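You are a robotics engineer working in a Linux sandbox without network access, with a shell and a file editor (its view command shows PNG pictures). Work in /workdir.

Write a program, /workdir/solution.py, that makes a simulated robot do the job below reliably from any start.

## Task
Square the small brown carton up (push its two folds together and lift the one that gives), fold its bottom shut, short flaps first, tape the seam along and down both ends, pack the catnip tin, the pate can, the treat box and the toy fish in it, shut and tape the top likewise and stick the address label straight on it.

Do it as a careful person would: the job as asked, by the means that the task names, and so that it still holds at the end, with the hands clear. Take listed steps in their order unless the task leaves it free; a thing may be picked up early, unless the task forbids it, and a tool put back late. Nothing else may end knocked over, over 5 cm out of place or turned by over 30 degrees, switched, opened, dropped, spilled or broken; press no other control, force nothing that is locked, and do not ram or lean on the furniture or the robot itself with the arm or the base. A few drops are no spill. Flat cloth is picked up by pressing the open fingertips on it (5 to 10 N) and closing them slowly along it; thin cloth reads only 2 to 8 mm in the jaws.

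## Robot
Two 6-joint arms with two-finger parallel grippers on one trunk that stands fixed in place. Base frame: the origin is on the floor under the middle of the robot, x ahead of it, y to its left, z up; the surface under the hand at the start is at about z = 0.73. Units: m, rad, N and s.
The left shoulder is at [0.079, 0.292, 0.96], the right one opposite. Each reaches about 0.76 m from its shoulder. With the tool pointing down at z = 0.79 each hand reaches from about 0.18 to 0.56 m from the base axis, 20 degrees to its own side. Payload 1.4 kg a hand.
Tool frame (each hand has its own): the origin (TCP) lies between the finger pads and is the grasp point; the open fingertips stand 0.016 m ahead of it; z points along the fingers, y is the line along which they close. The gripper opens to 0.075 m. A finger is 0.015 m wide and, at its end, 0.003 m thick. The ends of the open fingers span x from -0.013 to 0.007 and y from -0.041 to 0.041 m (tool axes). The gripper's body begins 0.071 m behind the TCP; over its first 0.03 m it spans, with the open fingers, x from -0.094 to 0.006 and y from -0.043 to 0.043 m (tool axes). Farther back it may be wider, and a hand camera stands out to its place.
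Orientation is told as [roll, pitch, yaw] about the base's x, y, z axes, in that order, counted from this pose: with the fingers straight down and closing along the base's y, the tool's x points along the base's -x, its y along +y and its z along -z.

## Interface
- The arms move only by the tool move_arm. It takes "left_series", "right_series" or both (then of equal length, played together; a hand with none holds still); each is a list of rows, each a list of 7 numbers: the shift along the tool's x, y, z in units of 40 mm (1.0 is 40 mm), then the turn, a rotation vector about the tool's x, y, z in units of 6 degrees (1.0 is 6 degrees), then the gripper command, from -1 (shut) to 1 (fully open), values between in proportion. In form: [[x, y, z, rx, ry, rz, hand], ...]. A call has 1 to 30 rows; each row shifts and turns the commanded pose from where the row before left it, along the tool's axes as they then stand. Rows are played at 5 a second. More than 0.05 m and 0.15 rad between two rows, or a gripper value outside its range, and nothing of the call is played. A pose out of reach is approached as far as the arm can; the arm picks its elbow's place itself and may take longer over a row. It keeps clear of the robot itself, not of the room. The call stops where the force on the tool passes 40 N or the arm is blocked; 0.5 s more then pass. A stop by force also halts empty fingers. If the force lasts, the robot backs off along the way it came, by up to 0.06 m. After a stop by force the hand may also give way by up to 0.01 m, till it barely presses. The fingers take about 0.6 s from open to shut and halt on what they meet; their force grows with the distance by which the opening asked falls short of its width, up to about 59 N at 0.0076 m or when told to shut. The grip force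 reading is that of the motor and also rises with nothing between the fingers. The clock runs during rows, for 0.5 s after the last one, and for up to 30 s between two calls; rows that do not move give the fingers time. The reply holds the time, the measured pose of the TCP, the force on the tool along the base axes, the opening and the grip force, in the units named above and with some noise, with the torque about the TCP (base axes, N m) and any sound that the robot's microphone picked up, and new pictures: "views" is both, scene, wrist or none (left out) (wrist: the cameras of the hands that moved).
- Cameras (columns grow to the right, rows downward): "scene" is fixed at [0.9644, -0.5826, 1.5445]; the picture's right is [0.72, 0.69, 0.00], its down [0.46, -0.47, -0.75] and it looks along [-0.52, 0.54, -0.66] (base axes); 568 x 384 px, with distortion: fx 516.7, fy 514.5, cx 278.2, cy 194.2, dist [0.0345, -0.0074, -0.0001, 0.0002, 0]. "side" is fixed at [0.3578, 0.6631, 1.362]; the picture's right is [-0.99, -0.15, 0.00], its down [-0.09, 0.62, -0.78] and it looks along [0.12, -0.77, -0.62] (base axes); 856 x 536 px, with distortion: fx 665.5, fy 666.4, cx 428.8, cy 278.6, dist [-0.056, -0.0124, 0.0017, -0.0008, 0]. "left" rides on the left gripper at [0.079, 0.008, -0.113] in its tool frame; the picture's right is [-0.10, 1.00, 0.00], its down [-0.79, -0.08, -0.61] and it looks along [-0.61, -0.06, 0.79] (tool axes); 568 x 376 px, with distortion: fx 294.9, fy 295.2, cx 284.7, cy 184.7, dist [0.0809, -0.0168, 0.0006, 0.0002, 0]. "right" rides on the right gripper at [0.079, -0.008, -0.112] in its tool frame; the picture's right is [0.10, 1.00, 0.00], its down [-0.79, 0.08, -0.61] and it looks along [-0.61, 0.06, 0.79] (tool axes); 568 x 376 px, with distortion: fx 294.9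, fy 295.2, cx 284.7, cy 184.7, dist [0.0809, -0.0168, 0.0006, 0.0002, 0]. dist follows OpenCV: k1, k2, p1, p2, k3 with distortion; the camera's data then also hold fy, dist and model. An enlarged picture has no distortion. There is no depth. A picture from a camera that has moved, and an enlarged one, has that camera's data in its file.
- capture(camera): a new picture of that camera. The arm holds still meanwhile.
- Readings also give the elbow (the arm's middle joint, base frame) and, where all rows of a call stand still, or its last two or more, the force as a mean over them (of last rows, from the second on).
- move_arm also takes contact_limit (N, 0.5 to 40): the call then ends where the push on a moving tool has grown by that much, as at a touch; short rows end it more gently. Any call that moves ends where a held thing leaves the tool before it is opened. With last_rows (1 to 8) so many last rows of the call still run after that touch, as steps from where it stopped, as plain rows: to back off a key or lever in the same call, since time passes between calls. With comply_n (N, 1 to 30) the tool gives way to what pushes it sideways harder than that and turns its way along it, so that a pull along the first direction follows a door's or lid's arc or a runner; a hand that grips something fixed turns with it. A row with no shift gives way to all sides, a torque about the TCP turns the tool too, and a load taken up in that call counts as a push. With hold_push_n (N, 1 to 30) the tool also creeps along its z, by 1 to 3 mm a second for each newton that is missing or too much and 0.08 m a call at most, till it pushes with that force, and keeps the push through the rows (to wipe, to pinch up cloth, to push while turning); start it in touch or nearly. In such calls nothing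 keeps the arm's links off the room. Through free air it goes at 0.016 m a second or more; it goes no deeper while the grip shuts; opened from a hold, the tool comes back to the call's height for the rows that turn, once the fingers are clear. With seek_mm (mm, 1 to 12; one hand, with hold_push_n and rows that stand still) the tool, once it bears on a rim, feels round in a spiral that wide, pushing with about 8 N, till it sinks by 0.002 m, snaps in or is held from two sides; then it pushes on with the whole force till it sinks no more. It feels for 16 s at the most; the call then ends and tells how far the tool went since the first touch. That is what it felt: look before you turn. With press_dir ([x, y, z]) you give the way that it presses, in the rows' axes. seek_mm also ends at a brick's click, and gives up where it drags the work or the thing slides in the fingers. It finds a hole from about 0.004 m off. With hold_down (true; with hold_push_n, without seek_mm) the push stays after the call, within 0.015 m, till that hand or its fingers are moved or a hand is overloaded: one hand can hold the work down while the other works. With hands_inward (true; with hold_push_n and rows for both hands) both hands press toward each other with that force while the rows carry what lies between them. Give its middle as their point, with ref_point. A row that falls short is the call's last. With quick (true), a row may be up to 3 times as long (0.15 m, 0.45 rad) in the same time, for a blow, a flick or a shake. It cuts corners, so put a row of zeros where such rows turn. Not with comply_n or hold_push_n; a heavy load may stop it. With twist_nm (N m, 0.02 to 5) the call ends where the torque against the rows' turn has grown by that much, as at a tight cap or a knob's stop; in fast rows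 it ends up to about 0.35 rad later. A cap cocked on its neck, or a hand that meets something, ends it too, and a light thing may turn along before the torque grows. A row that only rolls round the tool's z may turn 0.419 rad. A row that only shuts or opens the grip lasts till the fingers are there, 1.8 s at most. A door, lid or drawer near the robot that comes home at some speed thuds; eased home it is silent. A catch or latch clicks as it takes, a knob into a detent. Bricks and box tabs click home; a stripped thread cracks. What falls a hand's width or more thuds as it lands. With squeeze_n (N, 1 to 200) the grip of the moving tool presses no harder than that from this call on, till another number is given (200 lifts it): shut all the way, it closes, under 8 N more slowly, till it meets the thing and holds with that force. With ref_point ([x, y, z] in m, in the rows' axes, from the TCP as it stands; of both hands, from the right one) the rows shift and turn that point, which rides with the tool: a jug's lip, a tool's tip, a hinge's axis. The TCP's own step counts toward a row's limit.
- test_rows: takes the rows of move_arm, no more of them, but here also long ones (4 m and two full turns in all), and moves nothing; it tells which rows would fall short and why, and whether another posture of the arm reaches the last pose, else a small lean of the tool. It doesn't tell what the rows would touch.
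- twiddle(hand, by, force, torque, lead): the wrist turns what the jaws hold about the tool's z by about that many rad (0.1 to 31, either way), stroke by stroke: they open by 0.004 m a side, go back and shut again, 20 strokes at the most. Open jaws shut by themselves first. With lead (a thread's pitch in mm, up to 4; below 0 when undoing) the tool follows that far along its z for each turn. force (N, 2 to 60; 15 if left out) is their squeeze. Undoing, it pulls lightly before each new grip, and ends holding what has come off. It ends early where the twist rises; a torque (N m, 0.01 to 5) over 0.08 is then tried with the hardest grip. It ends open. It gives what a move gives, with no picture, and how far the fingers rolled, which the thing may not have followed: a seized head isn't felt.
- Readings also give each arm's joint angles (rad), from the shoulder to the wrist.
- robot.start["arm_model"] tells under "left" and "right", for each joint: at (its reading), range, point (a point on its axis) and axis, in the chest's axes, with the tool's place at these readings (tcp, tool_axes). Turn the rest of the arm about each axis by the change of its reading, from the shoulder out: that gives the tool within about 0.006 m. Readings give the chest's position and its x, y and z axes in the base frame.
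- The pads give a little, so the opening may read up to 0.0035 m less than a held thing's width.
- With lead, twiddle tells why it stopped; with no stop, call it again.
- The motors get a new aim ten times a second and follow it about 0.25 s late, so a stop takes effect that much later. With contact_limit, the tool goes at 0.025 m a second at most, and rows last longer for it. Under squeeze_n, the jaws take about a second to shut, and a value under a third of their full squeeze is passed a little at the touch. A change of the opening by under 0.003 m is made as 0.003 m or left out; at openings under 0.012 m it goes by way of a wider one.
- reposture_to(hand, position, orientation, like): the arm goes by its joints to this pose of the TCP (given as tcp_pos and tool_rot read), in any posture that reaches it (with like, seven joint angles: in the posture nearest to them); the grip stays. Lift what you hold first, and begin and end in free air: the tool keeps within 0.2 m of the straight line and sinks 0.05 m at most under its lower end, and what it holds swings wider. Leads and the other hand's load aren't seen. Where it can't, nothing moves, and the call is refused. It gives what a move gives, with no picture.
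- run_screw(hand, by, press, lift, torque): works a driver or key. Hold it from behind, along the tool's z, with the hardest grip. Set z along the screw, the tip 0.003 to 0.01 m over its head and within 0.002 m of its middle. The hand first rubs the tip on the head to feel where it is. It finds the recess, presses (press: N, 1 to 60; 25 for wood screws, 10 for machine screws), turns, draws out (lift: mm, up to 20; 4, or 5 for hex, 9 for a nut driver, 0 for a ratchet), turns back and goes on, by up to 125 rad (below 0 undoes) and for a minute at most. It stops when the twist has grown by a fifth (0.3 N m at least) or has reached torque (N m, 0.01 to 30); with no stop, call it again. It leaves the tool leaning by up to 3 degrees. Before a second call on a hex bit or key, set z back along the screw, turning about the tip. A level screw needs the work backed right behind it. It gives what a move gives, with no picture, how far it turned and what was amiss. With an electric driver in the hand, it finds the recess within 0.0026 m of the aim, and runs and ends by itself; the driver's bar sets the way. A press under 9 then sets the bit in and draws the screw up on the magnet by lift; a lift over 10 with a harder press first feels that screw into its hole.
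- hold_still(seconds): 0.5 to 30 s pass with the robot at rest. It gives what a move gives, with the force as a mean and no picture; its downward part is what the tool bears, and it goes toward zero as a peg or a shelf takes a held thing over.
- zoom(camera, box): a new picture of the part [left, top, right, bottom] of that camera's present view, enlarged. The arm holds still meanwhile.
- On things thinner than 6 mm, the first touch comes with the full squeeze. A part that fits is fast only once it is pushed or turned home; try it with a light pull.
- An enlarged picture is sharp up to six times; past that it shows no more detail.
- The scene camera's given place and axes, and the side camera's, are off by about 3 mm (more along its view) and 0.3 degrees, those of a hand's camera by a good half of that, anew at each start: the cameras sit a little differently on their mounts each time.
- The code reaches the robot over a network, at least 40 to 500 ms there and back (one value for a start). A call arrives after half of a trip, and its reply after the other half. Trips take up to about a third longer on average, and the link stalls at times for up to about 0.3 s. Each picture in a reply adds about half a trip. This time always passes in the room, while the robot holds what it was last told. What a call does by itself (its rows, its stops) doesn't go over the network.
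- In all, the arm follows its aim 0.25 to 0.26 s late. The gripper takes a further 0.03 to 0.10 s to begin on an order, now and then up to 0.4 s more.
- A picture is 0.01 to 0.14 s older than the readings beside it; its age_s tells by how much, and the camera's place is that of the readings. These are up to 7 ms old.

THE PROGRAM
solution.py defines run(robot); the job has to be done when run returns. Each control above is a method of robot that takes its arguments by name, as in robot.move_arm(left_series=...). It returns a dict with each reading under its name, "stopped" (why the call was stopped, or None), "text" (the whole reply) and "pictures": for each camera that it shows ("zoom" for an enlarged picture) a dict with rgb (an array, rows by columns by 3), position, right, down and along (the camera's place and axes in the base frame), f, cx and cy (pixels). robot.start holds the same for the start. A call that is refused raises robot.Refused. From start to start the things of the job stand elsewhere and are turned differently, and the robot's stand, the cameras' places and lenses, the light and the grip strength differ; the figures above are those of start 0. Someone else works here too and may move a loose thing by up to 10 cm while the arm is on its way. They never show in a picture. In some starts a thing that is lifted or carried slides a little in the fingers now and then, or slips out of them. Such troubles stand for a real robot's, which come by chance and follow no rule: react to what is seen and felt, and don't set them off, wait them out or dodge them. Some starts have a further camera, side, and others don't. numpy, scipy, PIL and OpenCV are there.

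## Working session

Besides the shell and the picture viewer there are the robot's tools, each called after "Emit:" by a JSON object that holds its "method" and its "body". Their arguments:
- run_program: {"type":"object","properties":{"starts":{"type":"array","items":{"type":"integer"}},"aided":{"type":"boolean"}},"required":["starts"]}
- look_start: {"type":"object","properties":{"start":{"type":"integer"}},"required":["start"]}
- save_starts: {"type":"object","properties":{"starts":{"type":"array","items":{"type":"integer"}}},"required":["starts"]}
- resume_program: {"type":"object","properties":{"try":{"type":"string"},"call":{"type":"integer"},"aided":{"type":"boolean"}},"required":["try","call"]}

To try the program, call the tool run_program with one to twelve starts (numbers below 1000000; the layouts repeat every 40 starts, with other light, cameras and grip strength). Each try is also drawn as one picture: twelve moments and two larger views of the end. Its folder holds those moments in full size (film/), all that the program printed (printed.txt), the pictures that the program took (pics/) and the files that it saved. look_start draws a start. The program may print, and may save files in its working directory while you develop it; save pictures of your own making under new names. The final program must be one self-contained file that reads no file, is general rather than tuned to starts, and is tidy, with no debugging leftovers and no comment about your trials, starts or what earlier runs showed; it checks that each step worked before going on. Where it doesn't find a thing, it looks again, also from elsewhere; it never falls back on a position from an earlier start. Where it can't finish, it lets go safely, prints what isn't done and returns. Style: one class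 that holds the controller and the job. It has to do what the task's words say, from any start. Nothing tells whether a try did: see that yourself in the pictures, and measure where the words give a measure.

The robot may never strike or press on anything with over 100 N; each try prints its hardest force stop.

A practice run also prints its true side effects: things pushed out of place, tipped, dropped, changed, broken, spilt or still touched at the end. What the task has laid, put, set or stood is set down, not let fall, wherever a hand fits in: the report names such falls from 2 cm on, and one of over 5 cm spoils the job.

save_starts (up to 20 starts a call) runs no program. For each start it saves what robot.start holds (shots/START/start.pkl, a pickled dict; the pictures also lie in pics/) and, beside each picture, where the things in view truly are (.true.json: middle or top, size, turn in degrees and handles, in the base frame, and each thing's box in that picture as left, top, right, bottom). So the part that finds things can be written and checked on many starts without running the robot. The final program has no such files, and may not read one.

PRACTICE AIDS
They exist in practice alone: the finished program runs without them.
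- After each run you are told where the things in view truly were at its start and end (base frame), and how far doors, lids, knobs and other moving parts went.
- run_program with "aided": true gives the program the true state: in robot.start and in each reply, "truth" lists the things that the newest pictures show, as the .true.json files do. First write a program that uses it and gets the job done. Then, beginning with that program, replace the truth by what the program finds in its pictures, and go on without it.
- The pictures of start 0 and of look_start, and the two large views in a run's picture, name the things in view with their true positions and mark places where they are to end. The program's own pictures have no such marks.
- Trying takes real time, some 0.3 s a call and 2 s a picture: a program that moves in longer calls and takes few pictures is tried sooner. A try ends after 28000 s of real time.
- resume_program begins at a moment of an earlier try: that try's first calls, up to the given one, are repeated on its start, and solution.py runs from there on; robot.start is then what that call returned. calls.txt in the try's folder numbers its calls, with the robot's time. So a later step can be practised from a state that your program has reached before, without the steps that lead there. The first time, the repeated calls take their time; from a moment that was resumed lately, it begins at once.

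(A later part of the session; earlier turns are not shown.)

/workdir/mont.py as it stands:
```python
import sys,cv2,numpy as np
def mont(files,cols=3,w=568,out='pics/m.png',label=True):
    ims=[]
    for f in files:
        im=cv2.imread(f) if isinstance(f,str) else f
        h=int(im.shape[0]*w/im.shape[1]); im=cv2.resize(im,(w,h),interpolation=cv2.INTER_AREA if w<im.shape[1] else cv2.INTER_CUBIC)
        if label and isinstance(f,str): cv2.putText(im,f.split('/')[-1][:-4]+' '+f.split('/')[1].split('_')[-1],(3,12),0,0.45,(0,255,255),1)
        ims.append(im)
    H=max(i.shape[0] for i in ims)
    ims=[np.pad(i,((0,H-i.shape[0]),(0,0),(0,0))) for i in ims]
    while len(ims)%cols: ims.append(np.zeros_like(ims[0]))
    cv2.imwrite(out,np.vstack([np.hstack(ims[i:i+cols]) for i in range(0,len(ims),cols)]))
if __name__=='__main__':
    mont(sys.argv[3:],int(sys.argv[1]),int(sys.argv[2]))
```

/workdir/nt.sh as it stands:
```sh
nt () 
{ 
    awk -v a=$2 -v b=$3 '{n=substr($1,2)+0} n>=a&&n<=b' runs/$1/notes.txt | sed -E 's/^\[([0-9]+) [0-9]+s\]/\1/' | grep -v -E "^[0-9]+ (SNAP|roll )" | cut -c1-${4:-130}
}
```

```bash
cd /workdir && . ./nt.sh; nt 073_start80 60 220 | cut -c1-200 | tail -50; ls runs/073_start80/pics | grep png | tail -n +29 | tr '\n' ' '; cat src/70_goods*
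```

```text
68 pick treat box right 0.91 [0, 0, 0, 3.14]
68 pick spot 0.67 [ 0.328 -0.37 ] 0
70 see treat box 0.7 [ 0.442 -0.2  ] 3 
81 pick toy fish right 0.61 [0, -0.35, -0.7, 3.14]
81 pick spot 0.61 [ 0.328 -0.55 ] 0.5
84 see toy fish 0.63 [ 0.653 -0.104] -46 
93 TEXT stopped in row 16 (right hand): the held thing left the tool; the commanded pose is now the measured one
94 TROUBLE the toy fish is not in the hand check_hold < send < send < travel < reach < put_down < set_aside < achieve
98 see toy fish 0.72 [ 0.673 -0.292] -26 
98 pick toy fish right -0.99 [-0.35, -0.35, -0.55, 3.14]
98 pick right -1.05 [0.03, 0.9, 0.75]
98 TROUBLE the right arm has no room for its next move require < pick < rake < set_aside < achieve
99 pick toy fish right -0.99 [-0.35, -0.35, -0.55, 3.14]
99 pick right -1.05 [0.03, 0.9, 0.75]
99 TROUBLE the right arm has no room for its next move require < pick < rake < set_aside < achieve
100 pick toy fish right -0.99 [-0.35, -0.35, -0.55, 3.14]
100 pick right -1.05 [0.03, 0.9, 0.75]
100 TROUBLE the right arm has no room for its next move require < pick < rake < set_aside < achieve
101 pick toy fish right -0.99 [-0.35, -0.35, -0.55, 3.14]
101 pick right -1.05 [0.03, 0.9, 0.75]
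101 TROUBLE the right arm has no room for its next move require < pick < rake < set_aside < achieve
102 pick toy fish right -0.99 [-0.35, -0.35, -0.55, 3.14]
102 pick right -1.05 [0.03, 0.9, 0.75]
102 TROUBLE the right arm has no room for its next move require < pick < rake < set_aside < achieve
103 FAIL line 131, in require < line 2570, in achieve < line 1555, in clear_mat < line 2817, in experiment < line 2699, in run Run
103 end left tip [0.371 0.22  1.254] err mm [0. 0. 0.] deg [0. 0. 0.] F [-0.3, -0.4, -0.9] open 0.0
103 end right tip [ 0.608 -0.229  0.999] err mm [0.1 1.6 2. ] deg [ 0.3 -0.2  0.1] F [-4.7, -3.1, -1.3] open 0.0
106 END
054_left.png 055_right.png 059_right.png 075_right.png 090_right.png 106_right.png 118_side.png 119_zoom.png 122_right.png 123_zoom.png 124_zoom.png 125_zoom.png 126_zoom.png 127_zoom.png 128_scene.png 129_zoom.png 130_zoom.png 
    # ------------------------------------------------------------ carrying things

    def remember(self, name, T):
        """Note where a thing is. What lies in the carton goes with it."""
        if name == CARTON and CARTON in self.things:
            for good in filter(self.is_packed, SIZE):
                self.remember(good, T @ inverse(self.things[CARTON]) @ self.things[good])
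        self.things[name] = T
        self.solids[name] = (carton_panels(T, self.shear, self.flaps) if name == CARTON
                             else [(T @ pose(middle), vec(*half)) for middle, half in PARTS[name]])

    @contextlib.contextmanager
    def as_if_holding(self, hand, name, grasp):
        real, self.carried = self.carried, {**self.carried, hand: (name, grasp)}
        try:
            yield
        finally:
            self.carried = real

    def check_hold(self, hand):
        name, grasp = self.carried[hand]
        if self.jaws(hand) < GRIPPED[name] / 2:
            T = self.here(hand) @ inverse(grasp)
            del self.carried[hand]
            self.remember(name, level(*T[:2, 3], self.things[name][2, 3], yaw_of(T)))
            self.mislaid.append(name)
            raise RuntimeError(f"the {name} is not in the hand")

    def pick_up(self, hand, name, grasp):
        """Take a thing, after a last look at it from close by."""
        expected = self.things[name]
        self.park(OTHER[hand])
        self.reach(hand, shifted(expected @ grasp, HOVER * Z))
        self.see(name, hand)
        distance, angle = apart(expected, self.things[name])
        require(distance < 0.015 and angle < 0.25, f"the {name} is not where it was")
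        target = self.things[name] @ grasp
        self.reach(hand, shifted(target, 0.035 * Z), 0.003)
        self.move(0.03, **{hand: target})
        self.settle(hand, tries=2)
        self.grip(SOFT_SQUEEZE, **{hand: 0.0})
        if name == GUN:
            self.grip(**{hand: 0.0})
        self.carried[hand] = name, grasp
        del self.solids[name]
        jolt = self.move(0.06, **{hand: shifted(target, 0.03 * Z)})
        self.check_hold(hand)
        require(not jolt, f"the {name} has shifted in the hand")

    def put_down(self, hand, T):
        name, grasp = self.carried[hand]
        self.reach(hand, shifted(T @ grasp, 0.03 * Z))
        self.check_hold(hand)
        self.move(0.04, **{hand: shifted(T @ grasp, -0.002 * Z)})
        self.release(hand, T, 0.02)
        self.move(**{hand: shifted(T @ grasp, HOVER * Z)})

    def release(self, hand, T, play):
        name, _ = self.carried.pop(hand)
        self.remember(name, T)
        self.stay(hand)
        self.grip(**{hand: GRIPPED[name] + play})

    # ------------------------------------------------------------ the goods

    def packing_grasp(self, name, T):
        """How easily the right hand takes a thing at T in the way that packing needs, and that grasp."""
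        self.opening[RIGHT] = GRIPPED[name] + 0.022
        boxes = self.boxes(name)
        grasps = [grasp_on(name, yaw, STOWAGE[name][3]) for yaw in grasp_yaws(name)]
        ease, (grasp,) = self.best(lambda least, grasp: self.ease(RIGHT, hovering(T @ grasp), boxes, least=least),
                                   grasps, enough=0.7)
        return -1 if is_on_edge(T) else ease, grasp

    def is_aside(self, name):
        T = self.things[name]
        return T[1, 3] < min(-0.29, self.side - 0.73) and self.packing_grasp(name, T)[0] > 0.35

    def set_aside(self, name):
        """Take one of the goods to a free place on the right, or else nearer to the right arm."""
        T, boxes = self.things[name], self.boxes(name)
        if is_on_edge(T):
            return self.lay_flat(name)
        self.opening = dict.fromkeys(HANDS, GRIPPED[name] + 0.022)

        def rate(least, hand, askew, lean, tilt, yaw):
            quality = 1 - 0.4 * (hand == LEFT) - 0.4 * abs(askew) - 0.8 * abs(lean) - 0.15 * abs(tilt)
            poses = hovering(T @ grasp_on(name, yaw + askew, tilt, lean))
            return quality * min(1, self.ease(hand, poses, boxes, least=0.45 * max(least, 0)) / 0.45)

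        askews = (0,) if name in ROUND else (0, 0.35, -0.35)
        leans = (0, 0.2, -0.2) + (0.35, -0.35) * (name == FISH)
        tilts = 0, -0.2, 0.2, -0.4, -0.55, -0.7, -0.8, -0.88
        ease, (hand, askew, lean, tilt, yaw) = self.best(rate, (RIGHT, LEFT), askews, leans, tilts, grasp_yaws(name),
                                                         enough=0.88)
        self.note("pick", name, hand, round(ease, 2), [askew, lean, tilt, yaw])  #dev
        if ease < 0.1:
            return self.rake(name)
        grasp, aligned = grasp_on(name, yaw + askew, tilt, lean), grasp_on(name, yaw, tilt)
        edge = min(-0.31, self.side - 0.75)
        spots = sorted(itertools.product(np.arange(self.front + 0.05, 0.65, 0.03), np.arange(-0.7, 0.3, 0.03)),
                       key=lambda spot: np.hypot(spot[0] - 0.34, spot[1] + 0.45) + 2 * max(0, spot[1] - edge))
        others = self.boxes("table", name)

        def rate_place(least, spot, turn):
            place = level(*spot, MAT, yaw_of(T) + turn)
            room = min(ball_gaps(placed(place, outline(*SIZE[name][:2], 0.005)), others).min() / 0.04 - 0.4,
                       1 if spot[1] < edge else 0.2)
            room = room if room <= least else min(room, self.ease(hand, hovering(place @ aligned), boxes, least=least))
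            return room if room <= max(least, 0.3) else min(room, max(self.packing_grasp(name, place)[0], 0.3))

        room, (spot, turn) = self.best(rate_place, spots, (0, -0.5, 0.5, -1, 1, -1.5, 1.5), enough=0.55)
        self.note("pick", "spot", round(room, 2), vec(*spot), turn)  #dev
        require(room > 0, f"there is no free place for the {name}")
        self.pick_up(hand, name, grasp)
        self.carried[hand] = name, aligned
        self.put_down(hand, level(*spot, MAT, yaw_of(T) + turn))

    def lay_flat(self, name):
        """Grip one of the goods that has come to stand on edge, and lean it over till it sinks onto its face."""
        ((T, half),), boxes = self.solids[name], self.boxes(name)
        foot, thickness = np.r_[T[:2, 3], MAT], 2 * half[2]
        self.opening = dict.fromkeys(HANDS, thickness + 0.028)

        def plan(first, skew, side, flip):
            over = side * T[:3, 2]
            axis, edge = np.cross(Z, over), foot + half[2] * over
            grasp = tool(2 * T[:3, 3] - foot - 0.026 * Z, skew * axis - Z, flip * over)
            way = [pose(edge, rot(angle * axis)) @ pose(-edge) @ grasp for angle in np.linspace(first, 0.9, 4)]
            return [way[0] @ pose(-0.055 * Z), *way, way[-1] @ pose(-0.045 * Z)]

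        ease, (*picks, hand) = self.best(
            lambda least, *p: self.ease(p[-1], plan(*p[:-1]), boxes, least=least),
            (0, 0.25), (0, 0.4, -0.4, 0.9, -0.9), (1, -1), (1, -1), (RIGHT, LEFT), enough=0.5)
        self.note("pick", "lay flat", round(ease, 2), picks, hand)  #dev
        if ease <= 0:
            return self.rake(name)
        above, *way, clear = plan(*picks)
        self.park(OTHER[hand])
        self.reach(hand, above)
        self.move(0.04, **{hand: way[0]})
        self.grip(SOFT_SQUEEZE, **{hand: 0.0})
        self.snap("edge", foot, .3, ("scene",))  #dev
        self.move(0.05, **{hand: way})
        self.grip(**{hand: thickness + 0.015})
        self.snap("leant", foot, .3, ("scene",))  #dev
        self.move(0.03, **{hand: [clear, shifted(clear, 0.02 * Z)]})
        self.find(name, foot)

    def rake(self, name):
        """Draw a thing that cannot be gripped nearer, with the fingertips over its far edge."""
        T = self.solids[name][0][0]
        hand = LEFT if T[1, 3] > 0 else RIGHT
        self.opening[hand] = 0.0
        outward = np.arctan2(T[1, 3] - 0.3 * SIGN[hand], T[0, 3] - 0.06)
        top = apply(T, -0.018 * (name == BOX) * np.sign(T[:3, 0] @ heading(outward)) * X) + (T[2, 3] - MAT - 0.008) * Z

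        def plan(beyond, tilt, roll):
            on = level(*top, outward) @ tool(beyond * X, X * np.sin(tilt) - Z * np.cos(tilt), Y) @ level(0, 0, 0, roll)
            return [shifted(on, 0.03 * Z), on, shifted(on, -0.1 * heading(outward))]

        above, on, drawn = plan(*self.pick(hand, plan, (0.045, 0.035, 0.028, 0.02, 0.01, 0), (0.6, 0.8, 0.9, 1.0, 1.1),
                                           (0, 0.75, -0.75), but=(name,), enough=0.15))
        self.park(OTHER[hand])
        self.reach(hand, above)
        self.push[hand] = -3 * Z, TIP * Z
        self.move(0.04, **{hand: on})
        self.move(0.04, **{hand: drawn})
        self.push.clear()
        self.move(**{hand: shifted(drawn, HOVER * Z)})
        self.remember(name, shifted(self.things[name], -0.08 * heading(outward)))
        self.find(name, self.things[name][:3, 3])

    def clear_mat(self):
        for name in sorted(SIZE, key=lambda name: norm(self.things[name][:2, 3] - (0.06, -0.3))):
            self.achieve(lambda: self.is_aside(name), lambda: self.set_aside(name), park=False)

    def way_out(self, T, slide):
        """Poses of the right hand that lead up out of the carton from T, each nudged to where it has most room."""
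        boxes, scale = self.boxes("table"), vec(1, 1, 0, 8, 8, 8)

        def nudged(T, x):
            return pose(T[:3, 3] + (x * scale)[:3], rot((x * scale)[3:]) @ T[:3, :3])

        def misfit(x, T):
            q = self.posture(RIGHT, nudged(T, x))
            room = np.r_[ball_gaps(self.balls(RIGHT, q), boxes).min(0), joint_margins(q) / 8]
            return np.r_[np.maximum(1 - room / EASY_GAP, 0) ** 2, 20 * x]

        way = [T, shifted(T, 0.003 * Z - slide), shifted(T, 0.02 * Z - slide)]
        while way[-1][2, 3] < MAT + 0.235:
            T = shifted(way[-1], 0.02 * Z)
            way.append(nudged(T, least_squares(misfit, np.zeros(6), args=(T,), x_scale=0.005, max_nfev=12).x))
        self.note("pick", "way", [round(self.ease(RIGHT, [T], self.boxes(*SIZE)), 2) for T in way])  #dev
        return way

    def packing_ease(self, K, least):
        poses = [T for name in STOWAGE for T in hovering(K @ stowed(name)[1])]
        return self.ease(RIGHT, poses, self.boxes(CARTON, *SIZE), least=least)

    def heap_at(self, name, place):
        """The height of whatever has fallen onto a thing's place in the carton."""
        footprint = placed(place, outline(*np.multiply(SIZE[name][:2], 0.65), 0.008))
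        tops = [box_corners(self.solids[other])[..., 2].max() for other in SIZE
                if other != name and ball_gaps(footprint, stacked(self.solids[other])).min() < 0]
        return max(tops, default=place[2, 3]) - place[2, 3]

    def stow(self, name):
        """Set one of the goods down on its place in the carton."""
        self.bring_carton(self.packing_ease, *PACKING_PLACE)
        ease, grasp = self.packing_grasp(name, self.things[name])
        if ease < 0.1:
            return self.set_aside(name)
        self.pick_up(RIGHT, name, grasp)
        K = self.things[CARTON]
        self.see_carton()
        require(apart(K, self.things[CARTON])[0] < 0.02, "the carton is not where it was")
        place, target = (self.things[CARTON] @ T for T in stowed(name))
        place, target = (shifted(T, self.heap_at(name, place) * Z) for T in (place, target))
        way = self.way_out(target, STOWAGE[name][2] * K[:3, 0])
        self.reach(RIGHT, way[-1])
        self.check_hold(RIGHT)
        for stretch in (way[:7:-1], way[7:3:-1], way[3::-1]):
            self.settle(RIGHT, within=0.0025, tries=2)
            self.move(0.06, right=stretch)
            self.err("stow", RIGHT)  #dev
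            require(norm(self.lag(RIGHT)) < 0.014, "the hand does not get into the carton")
        self.snap("in", K[:3, 3] + .1 * Z, .45, ("scene",))  #dev
        self.release(RIGHT, place, 0.01)
        self.move(0.08, right=way[1:])

    def is_packed(self, name):
        return all(abs(apply(inverse(self.things[CARTON]), self.things[name][:3, 3])) < (LENGTH / 2, WIDTH / 2, 0.06))

    def spread_flaps(self):
        def spreading_ease(K, least):
            return 1.3 * min(self.straddling_plan(K, hand, pair, SPREADING, least / 1.3)[0] for hand in HANDS)

        pair = SHORT if self.flaps[0, SHORT::2].max() > -0.3 else LONG
        self.bring_carton(spreading_ease, *PACKING_PLACE)
        self.spread_pair(pair)

    def pack(self):
        """Bend the flaps outward, so that the hand fits in, and set the goods down inside."""
        self.achieve(lambda: self.see_carton() and self.flaps[0].max() < -0.3, self.spread_flaps)
        for name in STOWAGE:
            self.achieve(lambda: self.see_packed(name), lambda: self.stow(name))
```

```bash
cd /workdir && P=runs/073_start80/pics; python3 mont.py 3 568 $P/106_right.png $P/118_side.png $P/119_zoom.png; cat src/55_planning*; sed -n 1,200p src/50_control*
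```

```text
    # ------------------------------------------------------------ choosing poses and ways

    def posture(self, hand, T):
        """Joint angles for a pose, good enough for planning. Near full stretch they have to be exact."""
        errors = self.errors[hand]
        q = joints_for(hand, shifted(T, -errors[6:9] - errors[12:15])) - errors[:6]
        return self.solve(hand, T) if q[2] < 1.1 and joint_margin(q) > 0 else q

    def held_balls(self, hand):
        if hand not in self.carried:
            return np.zeros((0, 4))
        name, grasp = self.carried[hand]
        if name in HELD_BALLS:
            return placed(inverse(grasp), HELD_BALLS[name])
        middle, half = PARTS[name][0]
        return placed(inverse(grasp), outline(2 * half[0], 2 * half[1], middle[2] - half[2]))

    def balls(self, hand, q=None):
        errors = self.errors[hand]
        opening = GRIPPED[self.carried[hand][0]] if hand in self.carried else self.opening[hand]
        carried = np.vstack([hand_balls(hand, opening), self.held_balls(hand)])
        balls = arm_balls(hand, (self.goal[hand] if q is None else q) + errors[:6], carried)
        return balls + np.r_[errors[6:9] + errors[12:15], 0]

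    def boxes(self, *but, also=()):
        """Everything that is in the way, the table first."""
        return stacked([box for name, boxes in self.solids.items() if name not in but for box in boxes] + list(also))

    def ease(self, hand, poses, boxes, arms=(), least=-np.inf):
        """1 where the joints and the arm have all the room they need in these poses, under 0 where they have none.

        The fingertips and what they hold may touch the table. The reckoning is cut short once it is under `least`.
        """
        postures = [self.posture(hand, T) for T in poses]
        offsets = self.errors[hand][:6] * (0, 0, 0, 1, 1, 1)
        ease = min(1, min(joint_margin(q + offset) for q in postures for offset in (0, offsets)) / EASY_MARGIN)
        for q in postures:
            if ease <= least:
                break
            balls = self.balls(hand, q)
            gaps = ball_gaps(balls, boxes)
            gaps[0, :12] += np.repeat((1, 0.018, 0.008), 4)
            gaps[0, HAND_BALLS:-LINK_BALLS] = 1
            ease = min(ease, min([gaps.min()] + [gap_between(balls, arm) for arm in arms]) / EASY_GAP)
        return ease

    @staticmethod
    def best(rate, *choices, enough=0.97):
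        """The best rating and the picks that give it, one from each list; the first that are good `enough` will do."""
        top, chosen = -np.inf, None
        for picks in itertools.product(*choices):
            rating = rate(top + 0.02, *picks)
            if rating > top + 0.02:
                top, chosen = rating, picks
            if top >= enough:
                break
        return top, chosen

    def pick(self, hand, plan, *choices, but=(), also=(), enough=0.97):
        """The choices for which `plan` gives the easiest poses."""
        boxes = self.boxes(*but, also=also)
        ease, picks = self.best(lambda least, *p: self.ease(hand, plan(*p), boxes, least=least),
                                *choices, enough=enough)
        self.note("pick", hand, round(ease, 2), picks)  #dev
        require(ease >= 0, f"the {hand} arm has no room for its next move")
        return picks

    def way_room(self, hand, stops, boxes, arm, least):
        """By how much an arm has more room than it needs on its way through these postures."""
        legs = [np.linspace(a, b, 1 + int(abs(b - a) @ JOINT_REACH / 0.015), endpoint=False)
                for a, b in zip(stops, stops[1:])]
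        way = np.vstack(legs + [stops[-1]])

        def gap(q):
            balls = self.balls(hand, q)
            return min(ball_gaps(balls, boxes).min(), gap_between(balls, arm))

        count = np.arange(len(way))
        needs = np.minimum(np.minimum(gap(way[0]) + 0.002 * count, gap(way[-1]) + 0.002 * count[::-1]) - 0.004, 0.025)
        room = np.inf
        for i in np.argsort(count % 4, kind="stable"):
            room = min(room, gap(way[i]) - needs[i])
            if room <= least:
                break
        return room

    def route(self, hand, end):
        """The shortest way of an arm to a posture round whatever is in the way: its spare room, and its stops."""
        begin, boxes, arm = self.goal[hand], self.boxes(), self.balls(OTHER[hand])
        lifts = [lift * vec(0, -1, 0, 0, 0, 0) for lift in (0, 0.15, 0.3, 0.5, 0.8)]
        detours = np.random.default_rng(0).normal(vec(0, -0.3, 0, 0, 0, 0), 0.4, (200, 6))
        ways = [[begin + a, end + b] for a in lifts for b in lifts] + [[(begin + end) / 2 + d] for d in detours[:100]]
        ways += [[begin + a / 2, end + b / 2] for a, b in zip(detours, detours[::-1])]
        ways = [np.array([begin, *np.clip(way, JOINT_LOW, JOINT_HIGH), end]) for way in ways]
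        ways = [stops for stops in ways if min(map(joint_margin, stops[1:-1])) > -0.01]
        most, chosen = -np.inf, None
        for stops in sorted(ways, key=lambda stops: norm(np.diff(stops, axis=0) * JOINT_REACH, axis=1).sum()):
            room = self.way_room(hand, stops, boxes, arm, most)
            if room > most:
                most, chosen = room, stops
            if most >= 0:
                break
        return most, chosen

    def travel(self, hand, end):
        room, stops = self.route(hand, end)
        if room < 0: self.note("travel", hand, "room", room)  #dev
        require(room > -0.02, f"the {hand} arm finds no free way")
        legs = [np.linspace(a, b, 2 + int(abs(b - a).max() / 0.1))[1:] for a, b in zip(stops, stops[1:])]
        self.send({hand: np.vstack(legs)})

    def reach(self, hand, T, within=0.004):
        self.travel(hand, self.solve(hand, T))
        self.settle(hand, within=within, tries=3)

    def park(self, *hands):
        """Take arms out of the way; one that is boxed in by the other goes second."""
        away = [hand for hand in hands if not np.allclose(self.goal[hand], PARKED * MIRROR[hand])]
        if len(away) == 2 and self.route(away[0], PARKED * MIRROR[away[0]])[0] < 0:
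            away.sort(key=lambda hand: -self.route(hand, PARKED * MIRROR[hand])[0])
        for hand in away:
            self.travel(hand, PARKED * MIRROR[hand])


class Packer:
    """The controller of both arms and the job that they do."""

    def __init__(self, robot):
        self.robot = robot
        self.reply = robot.start
        self.command = {h: read_pose(self.reply, h) for h in HANDS}
        self.goal = {h: joints_for(h, self.command[h]) for h in HANDS}
        self.opening = {h: FULL_OPENING for h in HANDS}
        self.drift = {h: np.zeros(6) for h in HANDS}  # the way each joint last moved, -1 to 1
        self.trim = {h: np.zeros(6) for h in HANDS}
        self.push = {}  # by hand: a force to exert, and its place in the tool's frame
        self.carried = {}  # by hand: a thing's name, and the tool's pose in that thing's frame
        self.errors = {h: np.zeros(16) for h in HANDS}
        self.mount = {h: inverse(self.command[h]) @ stated_pose(self.reply["pictures"][h]) for h in HANDS}
        self.tint, self.lens, self.pictures = dict.fromkeys(HANDS), {}, []
        self.things, self.mislaid = {}, []
        self.solids = {"table": [(pose((0.7, 0, MAT - 0.02)), vec(0.55, 1, 0.02))],
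                       "stand": [(pose(middle), vec(*half)) for middle, half in STAND]}
        self.front, self.side = 0.15, 0.6  # the mat's near and left edges
        self.shear, self.flaps = FLAT, np.zeros((2, 4))
        self.carton_seen = self.taped = self.label_laid = self.label_pressed = False
        self.gun_home = self.gun_rest = self.label_hold = None

    # ------------------------------------------------------------ where the hands are

    def effort(self, hand, q):
        """Joint torques for what the hand carries and pushes."""
        forces = [self.push[hand]] if hand in self.push else []
        if hand in self.carried:
            name, grasp = self.carried[hand]
            forces.append((WEIGHT[name] * Z, apply(inverse(grasp), GUN_BALANCE * (name == GUN))))
        return sum((force @ jacobian(hand, q, point)[:3] for force, point in forces), np.zeros(6))

    def joints(self, hand):
        q = joints_for(hand, read_pose(self.reply, hand))
        return q - BACKLASH * self.drift[hand] - FLEX * self.effort(hand, q)

    def here(self, hand):
        """Where the tool truly is."""
        return true_pose(hand, self.joints(hand), self.errors[hand])

    def aim(self, hand):
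        """Where the tool was last sent."""
        return true_pose(hand, self.goal[hand], self.errors[hand])

    def solve(self, hand, T):
        return true_joints(hand, T, self.errors[hand])

    # ------------------------------------------------------------ moving

    def order(self, hand, q):
        """The pose to command so that the joints come to rest at q."""
        q = np.clip(q + max(JOINT_LOW[2] - q[2], 0) * vec(0, -0.5, 1, -0.5, 0, 0), JOINT_LOW, JOINT_HIGH)
        step = q - self.goal[hand]
        drift = np.clip(self.drift[hand] + step / 0.004, -1, 1)
        self.trim[hand] = self.trim[hand] * np.exp(-abs(step) / 0.3 - abs(drift - self.drift[hand]))
        self.goal[hand], self.drift[hand] = q, drift
        weight, effort = own_weight(hand, q), self.effort(hand, q)
        friction = FRICTION + FRICTION_PER_NM * abs(weight) + BACKLASH
        lead = SAG * weight + effort * (1 / STIFFNESS + FLEX) + 0.9 * friction * drift + self.trim[hand]
        return chain(hand, np.clip(q + lead, JOINT_LOW, JOINT_HIGH))[0]

    def send(self, tracks, again=3, **options):
        """Play joint tracks of equal length, one entry a row.

        A call also ends at a mere jolt, or when something slides between the jaws. The rest is then played,
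        unless a hand is off its way or has lost what it held, and the reason of the stop is returned.
        """
        require(min(joint_margin(q) for track in tracks.values() for q in track) > -0.3, "a pose is out of reach")
        self.carton_seen = False
        rows, entry_of_row = {h: [] for h in tracks}, []
        for index, entries in enumerate(zip(*tracks.values())):
            orders = {h: self.order(h, q) for h, q in zip(tracks, entries)}
            parts = 1 + int(max(max(np.divide(apart(self.command[h], T), (0.048, 0.145))) for h, T in orders.items()))
            entry_of_row += [index] * parts
            for hand, T in orders.items():
                begin = self.command[hand]
                for part in range(1, parts + 1):
                    reached = blend(begin, T, part / parts)
                    step = inverse(self.command[hand]) @ reached
                    grip = -1 if hand in self.carried else np.clip(2 * self.opening[hand] / FULL_OPENING - 1, -1, 1)
                    rows[hand].append(np.r_[step[:3, 3] / 0.04, rotvec(step[:3, :3]) / np.radians(6), grip].tolist())
                    self.command[hand] = reached
        for first in range(0, len(entry_of_row), 30):
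            self.reply = self.robot.move_arm(**{h + "_series": r[first:first + 30] for h, r in rows.items()}, **options)
            stop = self.reply["stopped"] or "".join(re.findall("out of reach.*", self.reply["text"]))
            if not stop:
                continue
            tracks = {h: tracks.get(h, [self.goal[h]] * (entry_of_row[-1] + 1)) for h in HANDS}
            self.take_up(anchored="now the measured one" in stop)
            row = re.search(r"row (\d+)", stop)
            index = entry_of_row[min(first + int(row[1]), len(entry_of_row)) - 1] if row else -1
            astray = max(apart(self.here(h), true_pose(h, tracks[h][index], self.errors[h]))[0] for h in HANDS)
            require(again and (astray < 0.03 or "left the tool" in stop), f"a move did not finish: {stop}")
            for hand in list(self.carried):
                self.reply = self.robot.hold_still(seconds=1)
                self.check_hold(hand)
            rest = {h: [*track[index:], track[-1]] for h, track in tracks.items()}
            return self.send(rest, again - 1, **options) or stop

    def take_up(self, anchored):
        """Go on from where a stopped call has left both hands."""
        for hand in HANDS:
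            self.drift[hand], self.trim[hand] = np.zeros(6), np.zeros(6)
            self.command[hand], self.goal[hand] = read_pose(self.reply, hand), self.joints(hand)
            if not anchored:
                with contextlib.suppress(self.robot.Refused):
                    self.robot.reposture_to(hand=hand, position=self.reply[hand + "_tcp_pos"],
                                            orientation=self.reply[hand + "_tool_rot"])

    def move(self, speed=0.12, **paths):
        """Take each named hand in straight lines through a pose or a list of poses, in step."""
        paths = {h: [self.aim(h)] + (p if isinstance(p, list) else [p]) for h, p in paths.items()}
        tracks = {h: [] for h in paths}
        for leg in range(len(next(iter(paths.values()))) - 1):
            length = max(max(np.multiply(apart(p[leg], p[leg + 1]), (1, 0.25))) for p in paths.values())
            count = max(1, int(np.ceil(length / (0.2 * speed) - 0.01)))
            for hand, p in paths.items():
                tracks[hand] += [self.solve(hand, blend(p[leg], p[leg + 1], (i + 1) / count)) for i in range(count)]
        return self.send(tracks)

    def turn_joints(self, **ends):
        count = 2 + int(max(np.max(abs(q - self.goal[h])) for h, q in ends.items()) / 0.1)
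        self.send({h: np.linspace(self.goal[h], q, count + 1)[1:] for h, q in ends.items()})

    def stay(self, *hands, rows=1, **options):
        """Give the hands time, and their present push and opening."""
        self.send({h: [self.goal[h]] * rows for h in hands}, **options)

    def settle(self, *hands, point=TIP * Z, within=0.0015, tries=4):
        """Work off what friction has left between a point of each tool and its aim.

        Joints go on in their last direction where that will do, as turning one back is less exact.
        """
        scale = vec(1, 1, 1, 0.07, 0.07, 0.07)
        for _ in range(tries):
            late = []
            for hand in hands:
                here, aim, q = self.here(hand), self.aim(hand), self.joints(hand)
                error = scale * np.r_[apply(aim, point) - apply(here, point), rotvec(aim[:3, :3] @ here[:3, :3].T)]
                if norm(error) < within:
                    continue
                way = np.where(self.drift[hand] < 0, -1.0, 1.0)
                J = scale[:, None] * jacobian(hand, q, point) * way
                steps = nnls(np.vstack([np.c_[J, -J], np.diag([0.03] * 6 + [0.12] * 6)]), np.r_[error, np.zeros(12)])[0]
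                onward, back = np.minimum(steps[:6], 0.04), np.minimum(steps[6:], 0.04)
                turned = back > 0.0025
                self.trim[hand] = np.where(turned, q - self.goal[hand] - way * back, self.trim[hand] + way * onward)
                self.drift[hand] = np.where(turned, -way, np.where(onward > 0.001, way, self.drift[hand]))
                late.append(hand)
            if not late:
                return
            self.stay(*late)

    def grip(self, squeeze=200, **openings):
        """Set the jaws of each named hand and give them time."""
        self.opening.update(openings)
        self.stay(*openings, rows=2, squeeze_n=squeeze)

    def jaws(self, hand):
        return self.reply[hand + "_opening"]

    def lag(self, hand):
        """From where the fingertips are to where they were sent."""
        return apply(self.aim(hand), TIP * Z) - apply(self.here(hand), TIP * Z)
```

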